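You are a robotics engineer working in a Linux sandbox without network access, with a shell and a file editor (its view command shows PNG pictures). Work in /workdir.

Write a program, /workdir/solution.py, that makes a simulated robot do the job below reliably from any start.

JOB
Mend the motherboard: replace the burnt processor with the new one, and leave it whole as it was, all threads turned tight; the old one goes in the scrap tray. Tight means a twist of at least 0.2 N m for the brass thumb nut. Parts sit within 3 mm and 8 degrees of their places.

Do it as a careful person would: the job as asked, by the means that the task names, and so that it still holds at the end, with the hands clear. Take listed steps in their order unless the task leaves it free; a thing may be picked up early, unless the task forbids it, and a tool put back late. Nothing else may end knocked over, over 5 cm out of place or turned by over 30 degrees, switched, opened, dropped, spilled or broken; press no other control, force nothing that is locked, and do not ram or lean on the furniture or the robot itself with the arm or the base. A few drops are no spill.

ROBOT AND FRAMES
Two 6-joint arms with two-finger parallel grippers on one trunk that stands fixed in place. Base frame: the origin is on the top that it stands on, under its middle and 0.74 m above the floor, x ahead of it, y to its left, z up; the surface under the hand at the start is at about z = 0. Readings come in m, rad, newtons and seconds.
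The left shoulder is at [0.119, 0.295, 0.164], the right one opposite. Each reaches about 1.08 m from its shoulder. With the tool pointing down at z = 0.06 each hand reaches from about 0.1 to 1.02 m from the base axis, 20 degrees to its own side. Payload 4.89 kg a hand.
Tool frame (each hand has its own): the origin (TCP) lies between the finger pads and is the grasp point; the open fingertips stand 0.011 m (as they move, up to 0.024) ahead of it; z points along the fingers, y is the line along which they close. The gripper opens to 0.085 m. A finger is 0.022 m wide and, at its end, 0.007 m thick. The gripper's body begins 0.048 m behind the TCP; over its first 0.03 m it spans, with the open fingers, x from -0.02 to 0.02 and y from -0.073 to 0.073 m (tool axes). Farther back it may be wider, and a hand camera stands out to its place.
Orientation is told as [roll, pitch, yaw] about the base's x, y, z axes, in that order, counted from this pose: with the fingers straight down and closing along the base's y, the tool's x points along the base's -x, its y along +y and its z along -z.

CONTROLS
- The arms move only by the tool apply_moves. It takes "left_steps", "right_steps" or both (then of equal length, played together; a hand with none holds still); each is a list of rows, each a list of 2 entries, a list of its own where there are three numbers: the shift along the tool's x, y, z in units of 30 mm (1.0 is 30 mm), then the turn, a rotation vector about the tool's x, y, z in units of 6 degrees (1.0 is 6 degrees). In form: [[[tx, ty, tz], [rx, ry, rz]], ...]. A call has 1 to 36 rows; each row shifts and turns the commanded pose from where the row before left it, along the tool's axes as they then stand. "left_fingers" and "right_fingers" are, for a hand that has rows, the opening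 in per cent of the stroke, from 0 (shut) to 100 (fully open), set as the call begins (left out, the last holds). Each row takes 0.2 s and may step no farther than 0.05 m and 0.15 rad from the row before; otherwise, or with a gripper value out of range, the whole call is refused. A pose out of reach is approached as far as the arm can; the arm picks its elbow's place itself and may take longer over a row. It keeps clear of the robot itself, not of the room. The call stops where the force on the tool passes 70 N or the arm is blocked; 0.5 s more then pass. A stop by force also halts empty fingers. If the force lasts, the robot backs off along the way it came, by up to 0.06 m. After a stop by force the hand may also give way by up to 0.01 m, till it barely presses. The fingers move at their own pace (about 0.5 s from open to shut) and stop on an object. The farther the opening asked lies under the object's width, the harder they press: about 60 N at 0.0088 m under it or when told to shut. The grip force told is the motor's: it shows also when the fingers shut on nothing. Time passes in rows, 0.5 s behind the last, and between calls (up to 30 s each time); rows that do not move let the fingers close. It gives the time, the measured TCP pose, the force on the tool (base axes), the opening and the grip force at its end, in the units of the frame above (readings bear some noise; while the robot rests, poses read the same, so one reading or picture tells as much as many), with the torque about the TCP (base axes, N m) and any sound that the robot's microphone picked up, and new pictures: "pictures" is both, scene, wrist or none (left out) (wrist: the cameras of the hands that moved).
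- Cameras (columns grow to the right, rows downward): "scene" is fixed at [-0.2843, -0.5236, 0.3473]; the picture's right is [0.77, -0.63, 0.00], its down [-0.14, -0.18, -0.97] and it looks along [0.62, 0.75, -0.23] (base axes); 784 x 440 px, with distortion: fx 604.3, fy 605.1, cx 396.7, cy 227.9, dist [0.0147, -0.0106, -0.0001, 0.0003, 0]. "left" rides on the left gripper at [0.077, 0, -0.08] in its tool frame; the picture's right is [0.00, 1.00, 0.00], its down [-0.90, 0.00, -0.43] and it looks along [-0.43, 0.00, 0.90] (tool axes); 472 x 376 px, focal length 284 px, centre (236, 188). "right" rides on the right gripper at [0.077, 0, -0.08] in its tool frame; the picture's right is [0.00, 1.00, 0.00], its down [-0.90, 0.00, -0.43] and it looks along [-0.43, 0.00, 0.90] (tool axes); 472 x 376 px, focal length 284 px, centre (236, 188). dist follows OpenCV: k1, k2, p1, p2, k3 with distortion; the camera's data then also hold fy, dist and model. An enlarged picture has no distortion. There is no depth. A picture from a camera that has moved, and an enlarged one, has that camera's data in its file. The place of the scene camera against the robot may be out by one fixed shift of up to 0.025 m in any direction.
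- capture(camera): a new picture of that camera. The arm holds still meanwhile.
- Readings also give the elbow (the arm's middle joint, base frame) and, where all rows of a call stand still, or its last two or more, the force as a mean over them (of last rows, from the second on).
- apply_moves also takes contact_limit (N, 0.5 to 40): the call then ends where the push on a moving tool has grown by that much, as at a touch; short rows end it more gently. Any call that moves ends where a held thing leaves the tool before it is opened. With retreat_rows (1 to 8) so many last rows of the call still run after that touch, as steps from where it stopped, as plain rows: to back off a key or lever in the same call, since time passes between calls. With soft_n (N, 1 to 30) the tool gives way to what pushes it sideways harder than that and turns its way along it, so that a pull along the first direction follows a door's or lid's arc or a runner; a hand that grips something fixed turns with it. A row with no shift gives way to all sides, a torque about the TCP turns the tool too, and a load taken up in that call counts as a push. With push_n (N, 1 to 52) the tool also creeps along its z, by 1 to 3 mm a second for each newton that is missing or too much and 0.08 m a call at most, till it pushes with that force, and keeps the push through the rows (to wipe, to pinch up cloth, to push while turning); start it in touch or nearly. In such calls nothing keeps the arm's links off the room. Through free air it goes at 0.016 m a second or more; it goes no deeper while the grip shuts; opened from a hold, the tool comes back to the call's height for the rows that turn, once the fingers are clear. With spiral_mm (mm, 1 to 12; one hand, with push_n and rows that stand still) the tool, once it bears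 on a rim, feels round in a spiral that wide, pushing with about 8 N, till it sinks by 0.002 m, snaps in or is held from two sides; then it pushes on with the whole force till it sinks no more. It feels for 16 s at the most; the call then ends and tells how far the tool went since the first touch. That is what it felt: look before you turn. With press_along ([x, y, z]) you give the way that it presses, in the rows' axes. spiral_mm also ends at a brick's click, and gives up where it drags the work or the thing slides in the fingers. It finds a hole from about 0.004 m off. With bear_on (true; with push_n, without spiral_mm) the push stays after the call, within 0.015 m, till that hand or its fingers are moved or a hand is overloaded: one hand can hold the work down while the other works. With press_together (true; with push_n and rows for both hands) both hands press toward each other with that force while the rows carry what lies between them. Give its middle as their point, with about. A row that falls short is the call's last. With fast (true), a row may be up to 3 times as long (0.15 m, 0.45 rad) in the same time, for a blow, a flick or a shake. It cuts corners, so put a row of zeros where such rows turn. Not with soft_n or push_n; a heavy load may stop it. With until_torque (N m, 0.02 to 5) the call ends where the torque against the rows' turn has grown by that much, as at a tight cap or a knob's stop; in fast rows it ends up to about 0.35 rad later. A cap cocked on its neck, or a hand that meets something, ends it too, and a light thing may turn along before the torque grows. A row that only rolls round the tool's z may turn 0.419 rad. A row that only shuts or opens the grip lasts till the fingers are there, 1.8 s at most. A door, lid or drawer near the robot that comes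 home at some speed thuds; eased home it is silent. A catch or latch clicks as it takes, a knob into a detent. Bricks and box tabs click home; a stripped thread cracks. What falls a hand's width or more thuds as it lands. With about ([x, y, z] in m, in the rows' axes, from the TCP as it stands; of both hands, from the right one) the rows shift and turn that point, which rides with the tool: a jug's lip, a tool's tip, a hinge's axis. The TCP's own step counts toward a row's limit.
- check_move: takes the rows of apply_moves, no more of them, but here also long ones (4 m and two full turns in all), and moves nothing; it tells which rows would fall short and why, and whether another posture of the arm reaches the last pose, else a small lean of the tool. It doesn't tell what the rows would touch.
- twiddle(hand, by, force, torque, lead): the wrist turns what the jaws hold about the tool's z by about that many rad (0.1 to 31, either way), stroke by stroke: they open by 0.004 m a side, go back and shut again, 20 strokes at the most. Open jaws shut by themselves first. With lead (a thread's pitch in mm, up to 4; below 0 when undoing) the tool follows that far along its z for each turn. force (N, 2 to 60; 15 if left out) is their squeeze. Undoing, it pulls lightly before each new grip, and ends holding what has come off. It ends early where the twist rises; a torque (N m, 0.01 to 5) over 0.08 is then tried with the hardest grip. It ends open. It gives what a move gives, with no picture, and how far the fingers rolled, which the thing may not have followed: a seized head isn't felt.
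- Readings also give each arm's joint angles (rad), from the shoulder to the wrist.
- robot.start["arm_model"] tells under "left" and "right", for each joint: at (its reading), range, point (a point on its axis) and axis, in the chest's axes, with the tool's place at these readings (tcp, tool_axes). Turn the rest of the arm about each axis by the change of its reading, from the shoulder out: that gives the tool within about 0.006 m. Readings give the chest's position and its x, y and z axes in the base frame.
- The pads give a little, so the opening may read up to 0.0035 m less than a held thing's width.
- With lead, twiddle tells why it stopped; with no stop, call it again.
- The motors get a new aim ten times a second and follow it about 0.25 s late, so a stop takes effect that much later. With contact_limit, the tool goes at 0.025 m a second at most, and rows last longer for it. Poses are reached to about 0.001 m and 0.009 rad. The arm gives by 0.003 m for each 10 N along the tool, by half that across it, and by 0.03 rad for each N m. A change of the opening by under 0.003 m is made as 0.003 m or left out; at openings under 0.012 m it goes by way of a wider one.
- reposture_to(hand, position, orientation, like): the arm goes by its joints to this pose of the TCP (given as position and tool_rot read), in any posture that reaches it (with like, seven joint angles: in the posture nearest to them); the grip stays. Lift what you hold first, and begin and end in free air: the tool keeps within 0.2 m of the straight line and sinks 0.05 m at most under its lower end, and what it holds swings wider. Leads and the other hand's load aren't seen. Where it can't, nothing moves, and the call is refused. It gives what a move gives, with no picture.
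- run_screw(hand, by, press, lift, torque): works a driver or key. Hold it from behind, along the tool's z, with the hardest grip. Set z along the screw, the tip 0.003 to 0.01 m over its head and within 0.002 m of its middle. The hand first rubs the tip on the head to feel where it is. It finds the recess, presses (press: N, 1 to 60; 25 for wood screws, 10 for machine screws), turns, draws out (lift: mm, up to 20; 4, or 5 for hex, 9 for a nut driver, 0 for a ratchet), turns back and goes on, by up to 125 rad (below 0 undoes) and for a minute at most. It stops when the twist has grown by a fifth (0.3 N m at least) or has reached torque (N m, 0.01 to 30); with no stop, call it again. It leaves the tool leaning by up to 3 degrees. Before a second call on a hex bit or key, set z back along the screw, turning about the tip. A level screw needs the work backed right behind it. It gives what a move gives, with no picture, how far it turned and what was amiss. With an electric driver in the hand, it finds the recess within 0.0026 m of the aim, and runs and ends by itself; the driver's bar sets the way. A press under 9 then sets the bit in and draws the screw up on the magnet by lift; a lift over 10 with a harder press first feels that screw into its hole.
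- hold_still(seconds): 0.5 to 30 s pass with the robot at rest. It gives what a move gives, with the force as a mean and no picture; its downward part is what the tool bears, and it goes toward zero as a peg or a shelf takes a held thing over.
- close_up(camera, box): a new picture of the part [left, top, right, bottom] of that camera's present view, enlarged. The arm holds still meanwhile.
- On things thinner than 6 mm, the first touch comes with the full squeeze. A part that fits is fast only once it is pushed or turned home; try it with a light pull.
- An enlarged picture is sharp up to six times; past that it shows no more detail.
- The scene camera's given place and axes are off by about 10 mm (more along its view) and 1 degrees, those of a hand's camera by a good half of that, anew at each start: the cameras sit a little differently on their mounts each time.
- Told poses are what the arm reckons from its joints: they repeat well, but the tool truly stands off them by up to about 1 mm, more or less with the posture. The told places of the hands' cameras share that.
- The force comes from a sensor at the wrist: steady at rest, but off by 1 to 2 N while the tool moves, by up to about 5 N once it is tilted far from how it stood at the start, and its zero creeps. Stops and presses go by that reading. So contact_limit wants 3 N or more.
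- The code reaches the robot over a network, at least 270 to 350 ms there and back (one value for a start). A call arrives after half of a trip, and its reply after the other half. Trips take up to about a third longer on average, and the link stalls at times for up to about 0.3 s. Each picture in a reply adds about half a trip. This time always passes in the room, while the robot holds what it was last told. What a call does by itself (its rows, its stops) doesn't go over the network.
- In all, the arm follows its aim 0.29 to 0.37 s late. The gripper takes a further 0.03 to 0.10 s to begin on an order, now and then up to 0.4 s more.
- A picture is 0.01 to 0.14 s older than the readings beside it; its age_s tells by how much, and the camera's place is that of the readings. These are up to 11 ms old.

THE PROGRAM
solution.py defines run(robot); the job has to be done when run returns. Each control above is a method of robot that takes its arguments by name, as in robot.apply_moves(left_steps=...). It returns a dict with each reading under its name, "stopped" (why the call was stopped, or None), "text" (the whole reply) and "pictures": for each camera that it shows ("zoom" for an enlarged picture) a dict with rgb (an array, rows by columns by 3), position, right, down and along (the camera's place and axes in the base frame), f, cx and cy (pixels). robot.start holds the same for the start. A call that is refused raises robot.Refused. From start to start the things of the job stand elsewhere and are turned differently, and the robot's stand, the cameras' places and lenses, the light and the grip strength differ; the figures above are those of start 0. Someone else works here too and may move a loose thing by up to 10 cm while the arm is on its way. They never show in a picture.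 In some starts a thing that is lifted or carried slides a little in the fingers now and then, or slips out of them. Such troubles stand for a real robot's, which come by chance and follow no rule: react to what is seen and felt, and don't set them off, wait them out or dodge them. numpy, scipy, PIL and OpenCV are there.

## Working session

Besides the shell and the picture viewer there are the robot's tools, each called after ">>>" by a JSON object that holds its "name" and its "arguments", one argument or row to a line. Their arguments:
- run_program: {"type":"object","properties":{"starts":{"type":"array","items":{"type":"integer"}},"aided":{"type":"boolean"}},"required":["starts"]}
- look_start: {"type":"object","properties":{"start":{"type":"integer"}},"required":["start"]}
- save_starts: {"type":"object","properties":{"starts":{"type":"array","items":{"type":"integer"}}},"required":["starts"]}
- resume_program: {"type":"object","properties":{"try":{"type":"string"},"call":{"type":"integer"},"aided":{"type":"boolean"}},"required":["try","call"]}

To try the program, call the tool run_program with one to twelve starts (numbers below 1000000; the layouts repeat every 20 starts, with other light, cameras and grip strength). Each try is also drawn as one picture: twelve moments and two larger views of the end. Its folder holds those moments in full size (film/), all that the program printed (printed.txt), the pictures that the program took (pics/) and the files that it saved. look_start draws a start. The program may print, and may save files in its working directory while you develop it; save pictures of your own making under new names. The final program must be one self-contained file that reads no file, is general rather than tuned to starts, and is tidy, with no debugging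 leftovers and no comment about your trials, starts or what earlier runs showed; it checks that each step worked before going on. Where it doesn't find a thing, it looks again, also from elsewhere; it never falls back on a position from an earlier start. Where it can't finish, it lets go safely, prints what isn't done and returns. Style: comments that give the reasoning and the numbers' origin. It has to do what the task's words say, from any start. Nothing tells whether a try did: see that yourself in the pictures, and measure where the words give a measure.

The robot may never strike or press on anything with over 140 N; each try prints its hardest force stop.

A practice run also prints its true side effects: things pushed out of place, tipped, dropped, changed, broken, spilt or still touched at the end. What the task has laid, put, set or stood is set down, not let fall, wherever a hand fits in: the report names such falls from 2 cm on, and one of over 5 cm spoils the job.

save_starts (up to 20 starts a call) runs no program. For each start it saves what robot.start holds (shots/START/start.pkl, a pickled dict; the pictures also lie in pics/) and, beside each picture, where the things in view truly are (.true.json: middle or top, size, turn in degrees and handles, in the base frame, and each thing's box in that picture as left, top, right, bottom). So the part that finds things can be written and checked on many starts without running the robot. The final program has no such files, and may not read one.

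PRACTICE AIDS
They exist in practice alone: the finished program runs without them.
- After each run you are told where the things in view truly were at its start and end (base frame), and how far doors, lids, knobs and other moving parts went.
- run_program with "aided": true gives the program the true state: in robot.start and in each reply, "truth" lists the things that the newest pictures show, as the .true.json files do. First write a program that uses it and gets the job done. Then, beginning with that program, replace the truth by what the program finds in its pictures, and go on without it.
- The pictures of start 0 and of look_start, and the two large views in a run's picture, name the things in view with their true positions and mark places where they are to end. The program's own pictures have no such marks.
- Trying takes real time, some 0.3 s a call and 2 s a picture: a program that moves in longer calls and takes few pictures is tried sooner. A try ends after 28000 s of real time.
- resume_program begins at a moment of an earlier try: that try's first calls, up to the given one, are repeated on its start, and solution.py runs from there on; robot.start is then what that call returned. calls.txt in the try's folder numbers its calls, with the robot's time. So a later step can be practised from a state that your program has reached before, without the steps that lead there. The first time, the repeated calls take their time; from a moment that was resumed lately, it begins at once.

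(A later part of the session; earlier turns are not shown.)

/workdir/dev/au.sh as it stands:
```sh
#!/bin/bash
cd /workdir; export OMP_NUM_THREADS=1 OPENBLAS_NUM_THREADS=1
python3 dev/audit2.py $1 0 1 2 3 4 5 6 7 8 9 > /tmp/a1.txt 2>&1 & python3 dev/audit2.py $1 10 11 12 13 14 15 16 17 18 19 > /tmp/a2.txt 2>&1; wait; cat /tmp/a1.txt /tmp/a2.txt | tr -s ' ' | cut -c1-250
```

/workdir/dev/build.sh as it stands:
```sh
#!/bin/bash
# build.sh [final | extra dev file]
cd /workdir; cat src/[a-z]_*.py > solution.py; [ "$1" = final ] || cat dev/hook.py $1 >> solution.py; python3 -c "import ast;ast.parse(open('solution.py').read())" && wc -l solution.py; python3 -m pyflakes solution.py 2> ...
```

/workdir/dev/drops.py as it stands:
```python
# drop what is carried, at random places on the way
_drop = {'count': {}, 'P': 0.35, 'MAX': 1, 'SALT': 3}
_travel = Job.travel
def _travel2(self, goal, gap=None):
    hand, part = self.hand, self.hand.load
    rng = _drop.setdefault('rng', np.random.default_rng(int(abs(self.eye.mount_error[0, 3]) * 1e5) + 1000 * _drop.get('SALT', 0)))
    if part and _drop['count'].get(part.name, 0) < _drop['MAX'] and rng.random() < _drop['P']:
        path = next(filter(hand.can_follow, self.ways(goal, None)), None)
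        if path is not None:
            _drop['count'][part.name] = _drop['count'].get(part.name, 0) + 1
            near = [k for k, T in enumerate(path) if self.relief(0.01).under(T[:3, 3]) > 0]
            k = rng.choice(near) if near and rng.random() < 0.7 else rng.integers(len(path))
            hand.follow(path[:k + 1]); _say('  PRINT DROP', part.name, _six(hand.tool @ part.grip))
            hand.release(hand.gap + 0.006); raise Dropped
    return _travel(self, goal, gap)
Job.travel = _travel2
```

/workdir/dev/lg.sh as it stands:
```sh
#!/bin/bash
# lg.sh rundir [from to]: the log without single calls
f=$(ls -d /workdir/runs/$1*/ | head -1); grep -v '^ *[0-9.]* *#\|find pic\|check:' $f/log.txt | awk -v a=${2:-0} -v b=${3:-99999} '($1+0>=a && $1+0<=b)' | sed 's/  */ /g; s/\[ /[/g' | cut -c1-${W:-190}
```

```bash
cd /workdir && time dev/au.sh 2
```

```text
0 065_start460 clear 12/34 tent 55 rows [549, 398] 3s
0 060_start160 clear 12/34 tent 55 rows [549, 399] 3s
1 065_start461 clear 12/34 tent 52 rows [558, 437] 3s
1 060_start161 clear 12/34 tent 52 rows [560, 441] 3s
2 065_start462 clear 12/34 tent 26 rows [651, 361] 3s
2 060_start162 clear 12/34 tent 26 rows [651, 349] 3s
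3 060_start163 clear 12/30 tent 41 rows [551, 338] 2s
3 059_start443 clear 12/30 tent 41 rows [545, 338] 2s
4 060_start164 clear 12/34 tent 62 rows [549, 381] 2s
4 049_start424 clear 12/34 tent 62 rows [549, 375] 2s
5 065_start465 clear 12/34 tent 27 rows [623, 408] 3s
5 060_start165 clear 12/34 tent 27 rows [625, 409] 3s
6 065_start486 clear 12/28 tent 16 rows [584, 483] 7s
6 065_start466 clear 12/28 tent 16 rows [585, 503] 6s
7 065_start467 clear 12/34 tent 52 rows [608, 405] 3s
7 064_start307 clear 12/34 tent 52 rows [598, 398] 3s
8 065_start468 clear 12/31 tent 65 rows [558, 428] 2s
8 060_start168 clear 12/30 tent 69 rows [559, 439] 2s
9 060_start169 clear 12/32 tent 52 rows [542, 328] 2s
9 043_start409 clear 12/32 tent 52 rows [542, 328] 2s
10 065_start470 clear 12/34 tent 54 rows [545, 400] 3s
10 060_start170 clear 12/34 tent 58 rows [544, 403] 3s
11 065_start471 clear 12/35 tent 22 rows [558, 375] 3s
11 060_start171 clear 12/35 tent 22 rows [564, 374] 3s
12 049_start432 clear 12/35 tent 44 rows [552, 395] 2s
12 017_start12 clear 12/34 tent 43 rows [551, 391] 2s
13 059_start453 clear 12/35 tent 56 rows [535, 325] 2s
13 043_start413 clear 12/35 tent 56 rows [537, 332] 2s
14 049_start434 clear 12/34 tent 57 rows [550, 349] 2s
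14 035_start234 clear 12/30 tent 57 rows [553, 346] 2s
15 065_start475 clear 12/33 tent 25 rows [559, 422] 3s
15 049_start435 clear 12/30 tent 25 rows [560, 428] 3s
16 059_start456 clear 12/28 tent 44 rows [566, 402] 2s
16 049_start436 clear 12/28 tent 44 rows [565, 388] 2s
17 049_start437 clear 12/34 tent 56 rows [536, 328] 2s
17 043_start417 clear 12/34 tent 56 rows [536, 329] 2s
18 065_start478 clear 12/34 tent 36 rows [636, 365] 2s
18 059_start458 clear 12/34 tent 31 rows [635, 358] 2s
19 049_start439 clear 12/34 tent 62 rows [548, 333] 2s
19 021_start19 clear 12/34 tent 61 rows [548, 340] 2s
real	1m1.128s
user	1m48.450s
sys	0m0.971s
```

```bash
cd /workdir && rm -rf src_v14 && cp -r src src_v14 && dev/build.sh dev/drops.py && cat dev/hook.py | head -70
```

```text
2306 solution.py


# ======== development hook
import time as _time, traceback as _tb, builtins as _b
np.set_printoptions(precision=2, suppress=True, linewidth=200)
_log = open('log.txt', 'w'); _J = {}
def _say(*a):
    _log.write('%6.1f ' % _J.get('clock', 0) + ' '.join(map(str, a)) + '\n'); _log.flush()
def print(*a): _say('PRINT', *a); _b.print(int(_J.get('clock', 0)), *[str(x)[:110] for x in a])
def _six(T): return '%s%s' % (np.round(T[:3, 3] * 1e3, 1), np.round(rotation_vector(T) / DEG, 1))
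class _Robot:
    def __init__(s, r): s.r = r; s.start = r.start; s.Refused = r.Refused; s.n = 0
    def __getattr__(s, name):
        def call(**kw):
            rep = getattr(s.r, name)(**kw); s.n += 1
            if name == 'check_move':
                if 'every row' not in rep['text']: _say('   check:', rep['text'][:130].replace('\n', ' '))
                return rep
            _J['clock'] = rep.get('clock', _J.get('clock', 0))
            if rep.get('pictures'): _J['truth'] = rep.get('truth'); _J['pic'] = s.n
            if 'right_position' not in rep:
                _say('   #%d' % s.n, name, kw.get('box', ''), '')
                return rep
            extra = [l for l in rep['text'].split('\n') if not l.startswith(('clock', 'left_', 'right_', 'chest', 'head pan')) and 'joints allow' not in l]
            opts = {k: (round(v, 1) if isinstance(v, float) else v) for k, v in kw.items() if 'steps' not in k and k not in ('camera', 'hand')}
            _say('   #%d' % s.n, name[:5], len(kw.get('right_steps', [])) or '', opts or '', np.array(rep['right_position']) * 1e3, np.round(np.degrees(rep['right_tool_rot']), 1), 'F', rep['right_wrist_force'], 'Mz', rep['right_moment'][2], 'gap %.1f' % (rep['right_finger_gap'] * 1e3), rep['right_grasp_force'], '>> ' + ' / '.join(extra)[:400] if extra else '')
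            return rep
        return call
def _truth(name):
    key = {'burnt processor': 'burnt', 'new processor': 'new', 'scrap tray': 'tray'}.get(name, name.split()[-1])
    return ' '.join('%s y%s t%s' % (np.round(np.array(t['centre']) * 1e3).astype(int), t['yaw'], t.get('tilt')) for t in (_J.get('truth') or []) if key in t['name'] and 'centre' in t)
_find = find
def find(views, shape, guess, *a, **k):
    t = _time.process_time(); fit = _find(views, shape, guess, *a, **k)
    _say('      find pic', _J.get('pic'), _six(fit.frame), 'col %.2f met %.2f t %.1f' % (fit.colour, fit.met, _time.process_time() - t))
    return fit
_anyhow = find_anyhow
def find_anyhow(views, shape, *a):
    t = _time.process_time()
    fits = _anyhow(views, shape, *a); fit = max(fits, key=merit)
    _J['any'] = 'pic %s best mid %s tilt %.0f col %.2f met %.2f t %.0f' % (_J.get('pic'), np.round(apply(fit.frame, shape.middle) * 1e3, 1), tilt_of(fit.frame) / DEG, fit.colour, fit.met, _time.process_time() - t)
    return fits
def _wrap(name):
    f = getattr(Job, name)
    def g(self, *a, **k):
        th = a[0] if a and isinstance(a[0], Thing) else None
        if name not in ('check_grip', 'note_grip', 'see', 'nut_height', 'suspects', 'misfit', 'travel', 'inspect'): _say(name.upper(), th.name if th else '')
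        before = getattr(th, 'grip', None)
        r = f(self, *a, **k)
        if name == 'see': _say('  SIGHT', th.name, r, _six(th.frame), 'T', _truth(th.name))
        if name == 'note_grip' and r: _say('  GRIP', th.name, _six(self.hand.tool @ th.grip), 'in tool', np.round(th.grip[:3, 3] * 1e3, 1), 'T', _truth(th.name))
        if name == 'check_grip': _say('  HELD', th.name, None if r is None else 'change ' + _six(inv(before) @ th.grip) + ' middle ' + _six(r @ shift(*th.shape.middle)), 'T', _truth(th.name))
        if name == 'nut_height': _say('  NUT', r and round(r * 1e3, 2), 'T', _truth(th.name))
        if name == 'inspect': _say('  INSPECT', th.name, bool(r), 'at', np.round(a[1] * 1e3), _J.get('any'), 'took mid %s tilt %.0f' % (np.round(apply(max(r, key=merit).frame, th.shape.middle) * 1e3), tilt_of(max(r, key=merit).frame) / DEG) if r else '', 'T', _truth(th.name))
        if name == 'suspects': _say('  SUSPECTS pic', _J.get('pic'), [np.round(p * 1e3).astype(int).tolist() for p in r], 'T', _truth(th.name))
        if name == 'misfit': _say('  MISFIT', th.name, round(r * 1e3, 2), _six(inv(th.seat) @ th.frame), 'T', _truth(th.name))
        if name == 'travel' and not r: _say('  PRINT no way to', _six(a[0] @ DOWN))
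        if name == 'free_place': _say('  PLACE', _six(r))
        if name == 'calibrate': _say('  CAL', _six(self.eye.mount_error), _six(self.board.frame)); np.savez('cal.npz', e=self.eye.mount_error, b=self.board.frame, c=self.eye.bench_chroma)
        if name == 'survey': cv2.imwrite('map.png', np.dstack([self.bench.bare.reshape(self.bench.form) * 255, np.clip(self.bench.clearance.reshape(self.bench.form) * 1000, 0, 255), (self.bench.clearance.reshape(self.bench.form) == 0) * 255]).astype(np.uint8))
        return r
    setattr(Job, name, g)
for _n in _WRAPPED if '_WRAPPED' in dir() else 'survey calibrate see locate pick note_grip check_grip set_down free_place take_off unscrew scrap offer push_home put_on nut_height set_right take_stock back_off topple drag_out inspect suspects misfit travel screw_on twist_tight tighten withdraw'.split():
    if hasattr(Job, _n): _wrap(_n)
import pickle as _pk, os as _os
def _start_number(robot):
    for k in range(20):
        if np.allclose(_pk.load(open('/workdir/shots/%d/start.pkl' % k, 'rb'))['right_position'], robot.start['right_position'], atol=1e-3): return k
_run = run
def run(robot):
```

>>> {"name": "run_program", "arguments": {
  "starts": [462,465,466,468,471,486,489,492,493,494,497,499],
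  "aided": true
}}

```text
start 462: the program ran to its end; ended at 1878 s after 1006 calls; force stops 0; side effects: none; picture: runs/066_start462/film.png
truly, at the start (base frame, m): new processor middle [0.029, -0.203, 0.019], turned -59.0 degrees; heat sink middle [0.165, -0.05, 0.044], turned -90.0 degrees; clamp bar middle [0.165, -0.05, 0.06], turned -90.0 degrees; brass thumb nut middle [0.165, 0.0, 0.073], turned -90.0 degrees; brass thumb nut middle [0.165, -0.1, 0.073], turned -90.0 degrees; cooling fan middle [0.165, -0.05, 0.083], turned -90.0 degrees; scrap tray inside top [0.238, -0.237, 0.004], turned 80.0 degrees; cooler leaflet middle [0.497, -0.058, 0.133], turned -110.0 degrees; scrap tray middle [0.238, -0.237, 0.013], turned 80.0 degrees
truly, at the end (base frame, m): heat sink middle [0.165, -0.05, 0.045], turned -90.0 degrees; clamp bar middle [0.164, -0.05, 0.06], turned 90.0 degrees; brass thumb nut middle [0.165, 0.0, 0.073], turned -57.0 degrees; brass thumb nut middle [0.165, -0.1, 0.073], turned 42.0 degrees; cooling fan middle [0.165, -0.05, 0.083], turned -90.0 degrees; burnt processor middle [0.237, -0.237, 0.007], turned -9.0 degrees; scrap tray inside top [0.238, -0.236, 0.004], turned 81.0 degrees; scrap tray middle [0.238, -0.236, 0.013], turned 81.0 degrees; pink pad middle [0.029, -0.203, 0.008], turned -59.0 degrees; cooler leaflet middle [0.497, -0.058, 0.133], turned -110.0 degrees
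189 The first thumb nut has slipped out of the fingers.
191 Looking for the first thumb nut.
213 Looking for the first thumb nut.
303 Looking for the first thumb nut.
404 Looking for the first thumb nut.
574 The second thumb nut has slipped out of the fingers.
575 Looking for the second thumb nut.
630 Looking for the second thumb nut.
710 Looking for the second thumb nut.
789 Looking for the second thumb nut.
867 The clamp bar has slipped out of the fingers.
868 Looking for the clamp bar.
939 Looking for the clamp bar.
998 Looking for the clamp bar.
1172 The new processor has slipped out of the fingers.
1174 Looking for the new processor.
1249 Looking for the new processor.
1873 The motherboard is mended.

start 465: the program ran to its end; ended at 6842 s after 3761 calls; force stops 0; side effects: none; picture: runs/066_start465/film.png
truly, at the start (base frame, m): new processor middle [0.017, -0.188, 0.019], turned -76.0 degrees; heat sink middle [0.165, -0.05, 0.044], turned -90.0 degrees; clamp bar middle [0.165, -0.05, 0.06], turned -90.0 degrees; brass thumb nut middle [0.165, 0.0, 0.073], turned -90.0 degrees; brass thumb nut middle [0.165, -0.1, 0.073], turned -90.0 degrees; cooling fan middle [0.165, -0.05, 0.083], turned -90.0 degrees; burnt processor middle [0.165, -0.05, 0.029], turned -90.0 degrees; scrap tray inside top [0.25, -0.32, 0.004], turned -90.0 degrees; cooler leaflet middle [0.468, -0.057, 0.133], turned -96.0 degrees
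truly, at the end (base frame, m): new processor middle [0.566, -0.457, 0.003], turned 117.0 degrees; heat sink middle [0.46, -0.53, 0.013], turned -90.0 degrees; clamp bar middle [0.46, -0.4, 0.005], turned -151.0 degrees; brass thumb nut middle [0.37, -0.47, 0.008], turned 46.0 degrees; brass thumb nut middle [0.351, -0.381, 0.008], turned 99.0 degrees; cooling fan middle [0.22, 0.13, 0.015], turned -90.0 degrees; burnt processor middle [0.252, -0.323, 0.007], turned 179.0 degrees; scrap tray inside top [0.251, -0.323, 0.004], turned -91.0 degrees

599 Looking for the second thumb nut.
670 Looking for the second thumb nut.
751 Looking for the second thumb nut.
835 Looking for the second thumb nut.
918 Looking for the second thumb nut.
1005 Looking for the second thumb nut.
1098 The clamp bar has slipped out of the fingers.
1100 Looking for the clamp bar.
1991 Looking for the clamp bar.
2115 Looking for the clamp bar.
2255 The burnt processor has slipped out of the fingers.
2261 Looking for the burnt processor.
2396 The new processor has slipped out of the fingers.
2398 Looking for the new processor.
2470 Looking for the new processor.
2561 Looking for the new processor.
2661 Looking for the new processor.
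2763 Looking for the new processor.
2865 Looking for the new processor.
2966 Looking for the new processor.
3067 Looking for the new processor.
3172 Looking for the new processor.
3275 Looking for the new processor.
3363 The new processor has slipped out of the fingers.
3365 Looking for the new processor.
3462 Looking for the new processor.
3565 Looking for the new processor.
3668 Looking for the new processor.
3770 Looking for the new processor.
3870 Looking for the new processor.
3970 Looking for the new processor.
4071 Looking for the new processor.
4163 The new processor has slipped out of the fingers.
4164 Looking for the new processor.
4242 Looking for the new processor.
4336 Looking for the new processor.
4429 Looking for the new processor.
4523 Looking for the new processor.
4618 Looking for the new processor.
4712 Looking for the new processor.
4807 Looking for the new processor.
4900 Looking for the new processor.
4988 Looking for the new processor.
5079 Looking for the new processor.
5173 Looking for the new processor.
5267 Looking for the new processor.
5343 The new processor has slipped out of the fingers.
5345 Looking for the new processor.
5432 Looking for the new processor.
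5525 Looking for the new processor.
5619 Looking for the new processor.
5712 Looking for the new processor.
5804 Looking for the new processor.
5897 Looking for the new processor.
5990 Looking for the new processor.
6083 Looking for the new processor.
6177 Looking for the new processor.
6271 Looking for the new processor.
6365 Looking for the new processor.
6461 Looking for the new processor.
6555 Looking for the new processor.
6649 Looking for the new processor.
6744 Looking for the new processor.
6837 Stopped: cannot grip the new processor. Not done: the new processor put on; the heat sink put on; the clamp ba

start 466: the program ran to its end; ended at 6796 s after 3356 calls; force stops 0; side effects: none; picture: runs/066_start466/film.png
truly, at the start (base frame, m): new processor middle [0.046, -0.144, 0.019], turned -64.0 degrees; heat sink middle [0.165, 0.05, 0.044], turned -90.0 degrees; clamp bar middle [0.165, 0.05, 0.06], turned -90.0 degrees; brass thumb nut middle [0.165, 0.1, 0.073], turned -90.0 degrees; brass thumb nut middle [0.165, 0.0, 0.073], turned -90.0 degrees; cooling fan middle [0.165, 0.05, 0.083], turned -90.0 degrees; scrap tray inside top [0.25, -0.22, 0.004], turned -90.0 degrees; cooler leaflet middle [0.423, -0.035, 0.133], turned -90.0 degrees
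truly, at the end (base frame, m): heat sink middle [0.165, 0.05, 0.044], turned 90.0 degrees; clamp bar middle [0.165, 0.051, 0.06], turned -90.0 degrees; brass thumb nut middle [0.165, 0.1, 0.073], turned -149.0 degrees; brass thumb nut middle [0.165, 0.0, 0.073], turned 24.0 degrees; cooling fan middle [0.165, 0.05, 0.083], turned -90.0 degrees; burnt processor middle [0.254, -0.221, 0.007], turned -2.0 degrees; scrap tray inside top [0.254, -0.22, 0.004], turned -92.0 degrees; scrap tray middle [0.254, -0.22, 0.013], turned -92.0 degrees; cooler leaflet middle [0.423, -0.034, 0.133], turned -90.0 degrees; pink pad middle [0.046, -0.144, 0.008], turned -64.0 degrees
The heat sink has slipped out of the fingers.
1857 Looking for the heat sink.
1955 The heat sink has slipped out of the fingers.
1957 Looking for the heat sink.
2080 Looking for the heat sink.
2162 Looking for the heat sink.
2244 Looking for the heat sink.
2327 Looking for the heat sink.
2433 Looking for the heat sink.
2560 The burnt processor has slipped out of the fingers.
2569 Looking for the burnt processor.
2649 Looking for the burnt processor.
2728 Looking for the burnt processor.
2799 Looking for the burnt processor.
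2877 Looking for the burnt processor.
2956 Looking for the burnt processor.
3033 Looking for the burnt processor.
3110 Looking for the burnt processor.
3186 Looking for the burnt processor.
3253 The burnt processor has slipped out of the fingers.
3262 Looking for the burnt processor.
3342 Looking for the burnt processor.
3417 Looking for the burnt processor.
3492 Looking for the burnt processor.
3573 Looking for the burnt processor.
3647 Looking for the burnt processor.
3726 Looking for the burnt processor.
3798 The burnt processor has slipped out of the fingers.
3807 Looking for the burnt processor.
3884 Looking for the burnt processor.
3961 Looking for the burnt processor.
4037 Looking for the burnt processor.
4114 Looking for the burnt processor.
4190 Looking for the burnt processor.
4267 Looking for the burnt processor.
4345 Looking for the burnt processor.
4422 Looking for the burnt processor.
4485 The burnt processor has slipped out of the fingers.
4497 Looking for the burnt processor.
4578 Looking for the burnt processor.
4656 Looking for the burnt processor.
4722 The burnt processor has slipped out of the fingers.
4733 Looking for the burnt processor.
4813 Looking for the burnt processor.
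4891 Looking for the burnt processor.
4964 The burnt processor has slipped out of the fingers.
4972 Looking for the burnt processor.
5051 Looking for the burnt processor.
5128 Looking for the burnt processor.
5204 Looking for the burnt processor.
5281 Looking for the burnt processor.
5358 Looking for the burnt processor.
5434 Looking for the burnt processor.
5510 Looking for the burnt processor.
5585 Looking for the burnt processor.
5661 Looking for the burnt processor.
5739 Looking for the burnt processor.
5815 Looking for the burnt processor.
5892 Looking for the burnt processor.
5961 The burnt processor has slipped out of the fingers.
5970 Looking for the burnt processor.
6068 Looking for the burnt processor.
6791 The motherboard is mended.

start 468: the program ran to its end; ended at 1674 s after 862 calls; force stops 0; side effects: none; picture: runs/066_start468/film.png
truly, at the start (base frame, m): new processor middle [0.008, -0.132, 0.019], turned -67.0 degrees; heat sink middle [0.165, 0.05, 0.044], turned -90.0 degrees; clamp bar middle [0.165, 0.05, 0.06], turned -90.0 degrees; brass thumb nut middle [0.165, 0.1, 0.073], turned -90.0 degrees; brass thumb nut middle [0.165, 0.0, 0.073], turned -90.0 degrees; cooling fan middle [0.165, 0.05, 0.083], turned -90.0 degrees; scrap tray inside top [0.25, -0.22, 0.004], turned -90.0 degrees; cooler leaflet middle [0.499, -0.038, 0.133], turned -76.0 degrees; scrap tray middle [0.25, -0.22, 0.013], turned -90.0 degrees
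truly, at the end (base frame, m): heat sink middle [0.165, 0.05, 0.045], turned -90.0 degrees; clamp bar middle [0.164, 0.051, 0.061], turned -90.0 degrees; brass thumb nut middle [0.165, 0.1, 0.073], turned -14.0 degrees; brass thumb nut middle [0.165, 0.0, 0.073], turned -157.0 degrees; cooling fan middle [0.165, 0.05, 0.083], turned -90.0 degrees; burnt processor middle [0.249, -0.22, 0.007], turned 180.0 degrees; scrap tray inside top [0.25, -0.22, 0.004], turned -90.0 degrees; scrap tray middle [0.25, -0.22, 0.013], turned -90.0 degrees; cooler leaflet middle [0.499, -0.038, 0.133], turned -76.0 degrees; pink pad middle [0.008, -0.132, 0.008], turned -67.0 degrees
379 The heat sink has slipped out of the fingers.
380 Looking for the heat sink.
491 The burnt processor has slipped out of the fingers.
498 Looking for the burnt processor.
705 The clamp bar has slipped out of the fingers.
707 Looking for the clamp bar.
799 The first thumb nut has slipped out of the fingers.
801 Looking for the first thumb nut.
1508 The fan has slipped out of the fingers.
1509 Looking for the fan.
1572 Looking for the fan.
1669 The motherboard is mended.

start 471: the program ran to its end; ended at 1802 s after 925 calls; force stops 0; side effects: none; picture: runs/066_start471/film.png
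truly, at the start (base frame, m): new processor middle [0.044, -0.143, 0.019], turned -61.0 degrees; heat sink middle [0.165, 0.05, 0.044], turned -90.0 degrees; clamp bar middle [0.165, 0.05, 0.06], turned -90.0 degrees; brass thumb nut middle [0.165, 0.1, 0.073], turned -90.0 degrees; brass thumb nut middle [0.165, 0.0, 0.073], turned -90.0 degrees; cooling fan middle [0.165, 0.05, 0.083], turned -90.0 degrees; scrap tray inside top [0.25, -0.22, 0.004], turned -90.0 degrees; cooler leaflet middle [0.51, -0.023, 0.133], turned -107.0 degrees
truly, at the end (base frame, m): heat sink middle [0.165, 0.05, 0.045], turned -91.0 degrees; clamp bar middle [0.164, 0.051, 0.061], turned -90.0 degrees; brass thumb nut middle [0.165, 0.1, 0.073], turned 110.0 degrees; brass thumb nut middle [0.165, 0.0, 0.073], turned -60.0 degrees; cooling fan middle [0.165, 0.05, 0.083], turned -90.0 degrees; burnt processor middle [0.251, -0.22, 0.007], turned 0.0 degrees; scrap tray inside top [0.25, -0.22, 0.004], turned -90.0 degrees; scrap tray middle [0.25, -0.22, 0.013], turned -90.0 degrees; pink pad middle [0.044, -0.143, 0.008], turned -61.0 degrees; cooler leaflet middle [0.51, -0.023, 0.133], turned -107.0 degrees
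303 The second thumb nut has slipped out of the fingers.
305 Looking for the second thumb nut.
331 Looking for the second thumb nut.
394 Looking for the second thumb nut.
459 Looking for the second thumb nut.
546 Looking for the second thumb nut.
626 Looking for the second thumb nut.
849 The heat sink has slipped out of the fingers.
850 Looking for the heat sink.
965 The burnt processor has slipped out of the fingers.
972 Looking for the burnt processor.
1212 The first thumb nut has slipped out of the fingers.
1213 Looking for the first thumb nut.
1308 Looking for the first thumb nut.
1797 The motherboard is mended.

start 486: the program ran to its end; ended at 2176 s after 1080 calls; force stops 0; side effects: none; picture: runs/066_start486/film.png
truly, at the start (base frame, m): new processor middle [0.045, -0.144, 0.019], turned -64.0 degrees; heat sink middle [0.165, 0.05, 0.044], turned -90.0 degrees; clamp bar middle [0.165, 0.05, 0.06], turned -90.0 degrees; brass thumb nut middle [0.165, 0.1, 0.073], turned -90.0 degrees; brass thumb nut middle [0.165, 0.0, 0.073], turned -90.0 degrees; cooling fan middle [0.165, 0.05, 0.083], turned -90.0 degrees; scrap tray inside top [0.25, -0.22, 0.004], turned -90.0 degrees; cooler leaflet middle [0.423, -0.035, 0.133], turned -90.0 degrees
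truly, at the end (base frame, m): heat sink middle [0.165, 0.05, 0.045], turned -90.0 degrees; clamp bar middle [0.164, 0.051, 0.06], turned -90.0 degrees; brass thumb nut middle [0.165, 0.1, 0.073], turned 2.0 degrees; brass thumb nut middle [0.165, 0.0, 0.073], turned -104.0 degrees; cooling fan middle [0.165, 0.05, 0.083], turned -90.0 degrees; burnt processor middle [0.249, -0.221, 0.007], turned 0.0 degrees; scrap tray inside top [0.25, -0.222, 0.004], turned -90.0 degrees; scrap tray middle [0.25, -0.222, 0.013], turned -90.0 degrees; cooler leaflet middle [0.423, -0.035, 0.133], turned -90.0 degrees; pink pad middle [0.046, -0.144, 0.008], turned -64.0 degrees
81 The fan has slipped out of the fingers.
83 Looking for the fan.
808 Looking for the fan.
890 Looking for the fan.
1522 The first thumb nut has slipped out of the fingers.
1524 Looking for the first thumb nut.
1623 Looking for the first thumb nut.
1793 Looking for the second thumb nut.
2171 The motherboard is mended.

start 489: the program ran to its end; ended at 1996 s after 1041 calls; force stops 0; side effects: none; picture: runs/066_start489/film.png
truly, at the start (base frame, m): new processor middle [0.12, -0.001, 0.019], turned -72.0 degrees; heat sink middle [0.165, 0.15, 0.044], turned -90.0 degrees; clamp bar middle [0.165, 0.15, 0.06], turned -90.0 degrees; brass thumb nut middle [0.165, 0.2, 0.073], turned -90.0 degrees; brass thumb nut middle [0.165, 0.1, 0.073], turned -90.0 degrees; cooling fan middle [0.165, 0.15, 0.083], turned -90.0 degrees; cooler leaflet middle [0.486, 0.268, 0.133], turned -99.0 degrees
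truly, at the end (base frame, m): heat sink middle [0.165, 0.15, 0.045], turned -90.0 degrees; clamp bar middle [0.165, 0.151, 0.06], turned -90.0 degrees; brass thumb nut middle [0.165, 0.2, 0.073], turned 21.0 degrees; brass thumb nut middle [0.165, 0.1, 0.073], turned 134.0 degrees; cooling fan middle [0.165, 0.15, 0.083], turned -90.0 degrees; burnt processor middle [0.25, -0.127, 0.007], turned -177.0 degrees; scrap tray inside top [0.251, -0.127, 0.004], turned -86.0 degrees; scrap tray middle [0.251, -0.127, 0.013], turned -86.0 degrees; pink pad middle [0.12, -0.001, 0.008], turned -72.0 degrees; cooler leaflet middle [0.486, 0.268, 0.133], turned -99.0 degrees
193 The first thumb nut has slipped out of the fingers.
195 Looking for the first thumb nut.
406 The second thumb nut has slipped out of the fingers.
407 Looking for the second thumb nut.
464 Looking for the second thumb nut.
558 Looking for the second thumb nut.
648 Looking for the second thumb nut.
838 Looking for the burnt processor.
893 The burnt processor has slipped out of the fingers.
900 Looking for the burnt processor.
1109 The clamp bar has slipped out of the fingers.
1111 Looking for the clamp bar.
1221 Looking for the clamp bar.
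1742 The fan has slipped out of the fingers.
1744 Looking for the fan.
1892 Looking for the fan.
1991 The motherboard is mended.

start 492: the program ran to its end; ended at 1994 s after 1041 calls; force stops 0; side effects: none; picture: runs/066_start492/film.png
truly, at the start (base frame, m): new processor middle [0.066, -0.118, 0.019], turned -99.0 degrees; heat sink middle [0.165, 0.05, 0.044], turned -90.0 degrees; clamp bar middle [0.165, 0.05, 0.06], turned -90.0 degrees; brass thumb nut middle [0.165, 0.1, 0.073], turned -90.0 degrees; brass thumb nut middle [0.165, 0.0, 0.073], turned -90.0 degrees; cooling fan middle [0.165, 0.05, 0.083], turned -90.0 degrees; burnt processor middle [0.165, 0.05, 0.029], turned -90.0 degrees; cooler leaflet middle [0.398, 0.162, 0.133], turned -97.0 degrees; scrap tray middle [0.25, -0.22, 0.013], turned -90.0 degrees
truly, at the end (base frame, m): new processor middle [0.165, 0.05, 0.029], turned -91.0 degrees; heat sink middle [0.165, 0.05, 0.045], turned -90.0 degrees; clamp bar middle [0.165, 0.049, 0.06], turned -90.0 degrees; brass thumb nut middle [0.165, 0.1, 0.073], turned 71.0 degrees; brass thumb nut middle [0.165, 0.0, 0.073], turned -46.0 degrees; cooling fan middle [0.165, 0.05, 0.083], turned -90.0 degrees; burnt processor middle [0.251, -0.221, 0.007], turned 180.0 degrees; scrap tray inside top [0.25, -0.22, 0.004], turned -90.0 degrees; scrap tray middle [0.25, -0.22, 0.013], turned -90.0 degrees; pink pad middle [0.069, -0.118, 0.008], turned -99.0 degrees; cooler leaflet middle [0.398, 0.162, 0.133], turned -97.0 degrees
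306 The second thumb nut has slipped out of the fingers.
307 Looking for the second thumb nut.
332 Looking for the second thumb nut.
389 Looking for the fan.
458 Looking for the second thumb nut.
533 Looking for the second thumb nut.
611 Looking for the second thumb nut.
738 The heat sink has slipped out of the fingers.
740 Looking for the heat sink.
849 The burnt processor has slipped out of the fingers.
855 Looking for the burnt processor.
937 Looking for the burnt processor.
1180 Looking for the clamp bar.
1280 The first thumb nut has slipped out of the fingers.
1281 Looking for the first thumb nut.
1490 Looking for the first thumb nut.
1989 The motherboard is mended.

start 493: the program ran to its end; ended at 1610 s after 838 calls; force stops 0; side effects: none; picture: runs/066_start493/film.png
truly, at the start (base frame, m): new processor middle [0.075, -0.166, 0.019], turned -72.0 degrees; heat sink middle [0.165, 0.05, 0.044], turned -90.0 degrees; clamp bar middle [0.165, 0.05, 0.06], turned -90.0 degrees; brass thumb nut middle [0.165, 0.1, 0.073], turned -90.0 degrees; brass thumb nut middle [0.165, 0.0, 0.073], turned -90.0 degrees; cooling fan middle [0.165, 0.05, 0.083], turned -90.0 degrees; scrap tray inside top [0.25, -0.22, 0.004], turned -90.0 degrees; cooler leaflet middle [0.51, 0.042, 0.133], turned -85.0 degrees; scrap tray middle [0.25, -0.22, 0.013], turned -90.0 degrees
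truly, at the end (base frame, m): heat sink middle [0.165, 0.05, 0.045], turned -90.0 degrees; clamp bar middle [0.165, 0.05, 0.06], turned 90.0 degrees; brass thumb nut middle [0.165, 0.1, 0.073], turned 91.0 degrees; brass thumb nut middle [0.165, 0.0, 0.073], turned -180.0 degrees; cooling fan middle [0.165, 0.05, 0.083], turned -90.0 degrees; burnt processor middle [0.251, -0.228, 0.007], turned -2.0 degrees; scrap tray inside top [0.251, -0.228, 0.004], turned -92.0 degrees; scrap tray middle [0.251, -0.228, 0.013], turned -92.0 degrees; pink pad middle [0.075, -0.165, 0.008], turned -72.0 degrees; cooler leaflet middle [0.51, 0.042, 0.133], turned -85.0 degrees
369 The heat sink has slipped out of the fingers.
371 Looking for the heat sink.
436 Looking for the second thumb nut.
504 Looking for the heat sink.
750 The clamp bar has slipped out of the fingers.
752 Looking for the clamp bar.
801 The clamp bar has slipped out of the fingers.
802 Looking for the clamp bar.
843 Looking for the second thumb nut.
911 Looking for the clamp bar.
974 Looking for the clamp bar.
1177 Looking for the second thumb nut.
1253 The second thumb nut has slipped out of the fingers.
1254 Looking for the second thumb nut.
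1605 The motherboard is mended.

start 494: the program ran to its end; ended at 1661 s after 879 calls; force stops 0; side effects: none; picture: runs/066_start494/film.png
truly, at the start (base frame, m): new processor middle [0.035, -0.174, 0.019], turned -67.0 degrees; heat sink middle [0.165, 0.05, 0.044], turned -90.0 degrees; clamp bar middle [0.165, 0.05, 0.06], turned -90.0 degrees; brass thumb nut middle [0.165, 0.1, 0.073], turned -90.0 degrees; brass thumb nut middle [0.165, 0.0, 0.073], turned -90.0 degrees; cooling fan middle [0.165, 0.05, 0.083], turned -90.0 degrees; scrap tray inside top [0.25, -0.22, 0.004], turned -90.0 degrees; cooler leaflet middle [0.484, 0.078, 0.133], turned -78.0 degrees
truly, at the end (base frame, m): heat sink middle [0.165, 0.05, 0.045], turned 90.0 degrees; clamp bar middle [0.165, 0.05, 0.06], turned -90.0 degrees; brass thumb nut middle [0.165, 0.1, 0.073], turned 171.0 degrees; brass thumb nut middle [0.165, 0.0, 0.073], turned -174.0 degrees; cooling fan middle [0.165, 0.05, 0.083], turned -90.0 degrees; burnt processor middle [0.251, -0.221, 0.007], turned 179.0 degrees; scrap tray inside top [0.25, -0.22, 0.004], turned -90.0 degrees; scrap tray middle [0.25, -0.22, 0.013], turned -90.0 degrees; pink pad middle [0.036, -0.174, 0.008], turned -67.0 degrees; cooler leaflet middle [0.484, 0.078, 0.133], turned -78.0 degrees
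298 The second thumb nut has slipped out of the fingers.
299 Looking for the second thumb nut.
356 Looking for the second thumb nut.
447 Looking for the second thumb nut.
540 Looking for the second thumb nut.
669 The heat sink has slipped out of the fingers.
671 Looking for the heat sink.
795 Looking for the heat sink.
899 The burnt processor has slipped out of the fingers.
906 Looking for the burnt processor.
1103 The clamp bar has slipped out of the fingers.
1104 Looking for the clamp bar.
1198 The first thumb nut has slipped out of the fingers.
1200 Looking for the first thumb nut.
1657 The motherboard is mended.

start 497: the program ran to its end; ended at 1436 s after 814 calls; force stops 0; side effects: none; picture: runs/066_start497/film.png
truly, at the start (base frame, m): new processor middle [0.104, 0.0, 0.019], turned -71.0 degrees; heat sink middle [0.165, 0.15, 0.044], turned -90.0 degrees; clamp bar middle [0.165, 0.15, 0.06], turned -90.0 degrees; brass thumb nut middle [0.165, 0.2, 0.073], turned -90.0 degrees; brass thumb nut middle [0.165, 0.1, 0.073], turned -90.0 degrees; cooling fan middle [0.165, 0.15, 0.083], turned -90.0 degrees; scrap tray inside top [0.25, -0.12, 0.004], turned -90.0 degrees; cooler leaflet middle [0.496, 0.034, 0.133], turned -95.0 degrees; scrap tray middle [0.25, -0.12, 0.013], turned -90.0 degrees; pink pad middle [0.104, 0.0, 0.008], turned -71.0 degrees
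truly, at the end (base frame, m): heat sink middle [0.165, 0.15, 0.044], turned -90.0 degrees; clamp bar middle [0.164, 0.15, 0.06], turned -90.0 degrees; brass thumb nut middle [0.165, 0.2, 0.073], turned 12.0 degrees; brass thumb nut middle [0.165, 0.1, 0.073], turned -93.0 degrees; cooling fan middle [0.165, 0.15, 0.083], turned -90.0 degrees; burnt processor middle [0.25, -0.12, 0.007], turned -1.0 degrees; scrap tray inside top [0.25, -0.12, 0.004], turned -90.0 degrees; scrap tray middle [0.25, -0.12, 0.013], turned -90.0 degrees; pink pad middle [0.105, 0.0, 0.008], turned -71.0 degrees; cooler leaflet middle [0.496, 0.034, 0.133], turned -95.0 degrees
80 The fan has slipped out of the fingers.
82 Looking for the fan.
353 The second thumb nut has slipped out of the fingers.
355 Looking for the second thumb nut.
536 The burnt processor has slipped out of the fingers.
542 Looking for the burnt processor.
623 Looking for the burnt processor.
875 The first thumb nut has slipped out of the fingers.
876 Looking for the first thumb nut.
938 Looking for the first thumb nut.
1431 The motherboard is mended.

start 499: the program ran to its end; ended at 1841 s after 1019 calls; force stops 0; side effects: none; picture: runs/066_start499/film.png
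truly, at the start (base frame, m): new processor middle [0.046, -0.147, 0.019], turned -115.0 degrees; heat sink middle [0.165, 0.05, 0.044], turned -90.0 degrees; clamp bar middle [0.165, 0.05, 0.06], turned -90.0 degrees; brass thumb nut middle [0.165, 0.1, 0.073], turned -90.0 degrees; brass thumb nut middle [0.165, 0.0, 0.073], turned -90.0 degrees; cooling fan middle [0.165, 0.05, 0.083], turned -90.0 degrees; scrap tray inside top [0.25, -0.22, 0.004], turned -90.0 degrees; cooler leaflet middle [0.499, 0.067, 0.133], turned -77.0 degrees; scrap tray middle [0.25, -0.22, 0.013], turned -90.0 degrees
truly, at the end (base frame, m): heat sink middle [0.165, 0.05, 0.045], turned -91.0 degrees; clamp bar middle [0.164, 0.051, 0.061], turned -90.0 degrees; brass thumb nut middle [0.165, 0.1, 0.073], turned -101.0 degrees; brass thumb nut middle [0.165, 0.0, 0.073], turned -32.0 degrees; cooling fan middle [0.165, 0.05, 0.083], turned -90.0 degrees; burnt processor middle [0.254, -0.221, 0.007], turned -180.0 degrees; scrap tray inside top [0.25, -0.22, 0.004], turned -90.0 degrees; scrap tray middle [0.25, -0.22, 0.013], turned -90.0 degrees; pink pad middle [0.046, -0.147, 0.008], turned -115.0 degrees; cooler leaflet middle [0.499, 0.067, 0.133], turned -77.0 degrees
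194 The first thumb nut has slipped out of the fingers.
196 Looking for the first thumb nut.
360 The second thumb nut has slipped out of the fingers.
361 Looking for the second thumb nut.
421 Looking for the second thumb nut.
511 Looking for the second thumb nut.
598 Looking for the second thumb nut.
715 The heat sink has slipped out of the fingers.
717 Looking for the heat sink.
787 Looking for the heat sink.
909 The new processor has slipped out of the fingers.
910 Looking for the new processor.
1012 Looking for the new processor.
1088 The new processor has slipped out of the fingers.
1090 Looking for the new processor.
1169 Looking for the new processor.
1326 The clamp bar has slipped out of the fingers.
1327 Looking for the clamp bar.
1836 The motherboard is mended.
```

```bash
cd /workdir && cp final_v6.py solution.py; W=220 dev/lg.sh "066*465" 2380 2980 | grep -v find | head -90
```

```text
2389.2 GRIP new processor [17.2 -189. 15.8][0. 0. 14.1] in tool [-2.5 0.1 19.9] T [17 -188 19] y-76.0 t0
2391.7 OFFER new processor
2395.3 PRINT DROP new processor [90.9 -119.4 46.6][-0.1 0.1 7.1]
2396.7 PRINT The new processor has slipped out of the fingers.
2398.2 PICK new processor
2398.2 LOCATE new processor
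2398.2 PRINT Looking for the new processor.
2406.2 SUSPECTS pic 1299 [[63, -139, 0], [165, -49, 25]] T [64 -139 6] y-83.0 t171
2429.5 INSPECT new processor True at [63. -139. -0.] pic 1311 best mid [64.2 -138.9 6.3] tilt 170 col 0.80 met 0.81 t 4 took mid [64. -139. 6.] tilt 170 T [64 -139 6] y-83.0 t171
2429.5 SET_RIGHT new processor
2429.5 TAKE_STOCK new processor
2448.8 FREE_PLACE new processor
2448.8 PLACE [560. -460. 6.1][162. 78.5 -0. ]
2448.8 SET_DOWN new processor
2470.2 LOCATE new processor
2470.2 PRINT Looking for the new processor.
2478.9 SUSPECTS pic 1335 [[560, -460, 0]] T [560 -460 3] y142.0 t180
2504.4 INSPECT new processor True at [560. -460. 0.] pic 1348 best mid [559.7 -459.8 2.7] tilt 180 col 1.00 met 0.76 t 4 took mid [560. -460. 3.] tilt 180 T [560 -460 3] y142.0 t180
2504.4 SET_RIGHT new processor
2504.4 TAKE_STOCK new processor
2504.4 LOCATE clamp bar
2519.5 SIGHT clamp bar True [459.6 -400.2 0.1][0. -0. -60.8] T [460 -400 5] y-151.0 t180
2519.5 LOCATE heat sink
2524.9 SIGHT heat sink True [463.3 -530. 0.2][0.1 -0. -0.1] T [460 -530 13] y-90.0 t0
2539.9 FREE_PLACE new processor
2539.9 FREE_PLACE new processor
2539.9 PLACE [557.6 -460.3 19.8][-156.7 -9.1 -81.6]
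2539.9 SET_DOWN new processor
2561.0 LOCATE new processor
2561.0 PRINT Looking for the new processor.
2575.8 SUSPECTS pic 1393 [[567, -459, 0]] T [567 -459 3] y7.0 t180
2601.0 INSPECT new processor True at [567. -459. -0.] pic 1406 best mid [566.9 -458.6 2.3] tilt 180 col 1.00 met 0.81 t 4 took mid [567. -459. 2.] tilt 180 T [567 -459 3] y7.0 t180
2601.0 SET_RIGHT new processor
2601.0 TAKE_STOCK new processor
2601.0 LOCATE clamp bar
2616.2 SIGHT clamp bar True [459.7 -399.9 0.1][0.1 -0. -60.8] T [460 -400 5] y-151.0 t180
2616.2 LOCATE heat sink
2621.5 SIGHT heat sink True [463.5 -530.1 0.3][0.1 -0. -0. ] T [460 -530 13] y-90.0 t0
2638.3 FREE_PLACE new processor
2638.3 FREE_PLACE new processor
2638.3 PLACE [557.6 -460.3 19.8][-7.3 124.8 3.8]
2638.3 SET_DOWN new processor
2661.8 LOCATE new processor
2661.8 PRINT Looking for the new processor.
2676.4 SUSPECTS pic 1453 [[565, -458, 0]] T [566 -459 3] y-83.0 t180
2702.0 INSPECT new processor True at [565. -458. -0.] pic 1466 best mid [565.3 -458.7 3. ] tilt 180 col 1.00 met 0.79 t 4 took mid [565. -459. 3.] tilt 180 T [566 -459 3] y-83.0 t180
2702.0 SET_RIGHT new processor
2702.0 TAKE_STOCK new processor
2702.0 LOCATE clamp bar
2717.7 SIGHT clamp bar True [459.5 -400.2 0.1][0.1 -0. -60.8] T [460 -400 5] y-151.0 t180
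2717.7 LOCATE heat sink
2723.1 SIGHT heat sink True [459.8 -530. 0.3][0.2 -0. -0.1] T [460 -530 13] y-90.0 t0
2739.5 FREE_PLACE new processor
2739.5 FREE_PLACE new processor
2739.5 PLACE [557.6 -460.3 19.8][89.7 100. 52.1]
2739.5 SET_DOWN new processor
2763.8 LOCATE new processor
2763.8 PRINT Looking for the new processor.
2778.7 SUSPECTS pic 1514 [[567, -458, 0]] T [567 -459 3] y-173.0 t180
2803.9 INSPECT new processor True at [567. -458. 0.] pic 1527 best mid [566.6 -458.3 2.2] tilt 180 col 1.00 met 0.75 t 4 took mid [567. -458. 2.] tilt 180 T [567 -459 3] y-173.0 t180
2803.9 SET_RIGHT new processor
2803.9 TAKE_STOCK new processor
2803.9 LOCATE clamp bar
2819.7 SIGHT clamp bar True [459.5 -400.1 0.1][0.1 -0. -60.8] T [460 -400 5] y-151.0 t180
2819.7 LOCATE heat sink
2825.1 SIGHT heat sink True [459.9 -530.2 0.4][0.2 -0. -0.1] T [460 -530 13] y-90.0 t0
2841.3 FREE_PLACE new processor
2841.3 FREE_PLACE new processor
2841.3 PLACE [557.6 -460.3 19.8][89.3 100.5 52.3]
2841.3 SET_DOWN new processor
2865.3 LOCATE new processor
2865.3 PRINT Looking for the new processor.
2880.2 SUSPECTS pic 1575 [[566, -459, 0]] T [566 -459 3] y96.0 t180
2905.5 INSPECT new processor True at [566. -459. -0.] pic 1588 best mid [565.9 -459.2 2.3] tilt 180 col 1.00 met 0.76 t 4 took mid [566. -459. 2.] tilt 180 T [566 -459 3] y96.0 t180
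2905.5 SET_RIGHT new processor
2905.5 TAKE_STOCK new processor
2905.5 LOCATE clamp bar
2921.4 SIGHT clamp bar True [459.7 -400.1 0.1][0.1 -0. -60.8] T [460 -400 5] y-151.0 t180
2921.4 LOCATE heat sink
2926.7 SIGHT heat sink True [460. -530. 0.5][0.2 -0. -0.1] T [460 -530 13] y-90.0 t0
2943.0 FREE_PLACE new processor
2943.0 FREE_PLACE new processor
2943.0 PLACE [557.6 -460.2 19.8][90.2 99.4 51.8]
2943.0 SET_DOWN new processor
2966.7 LOCATE new processor
2966.7 PRINT Looking for the new processor.
```

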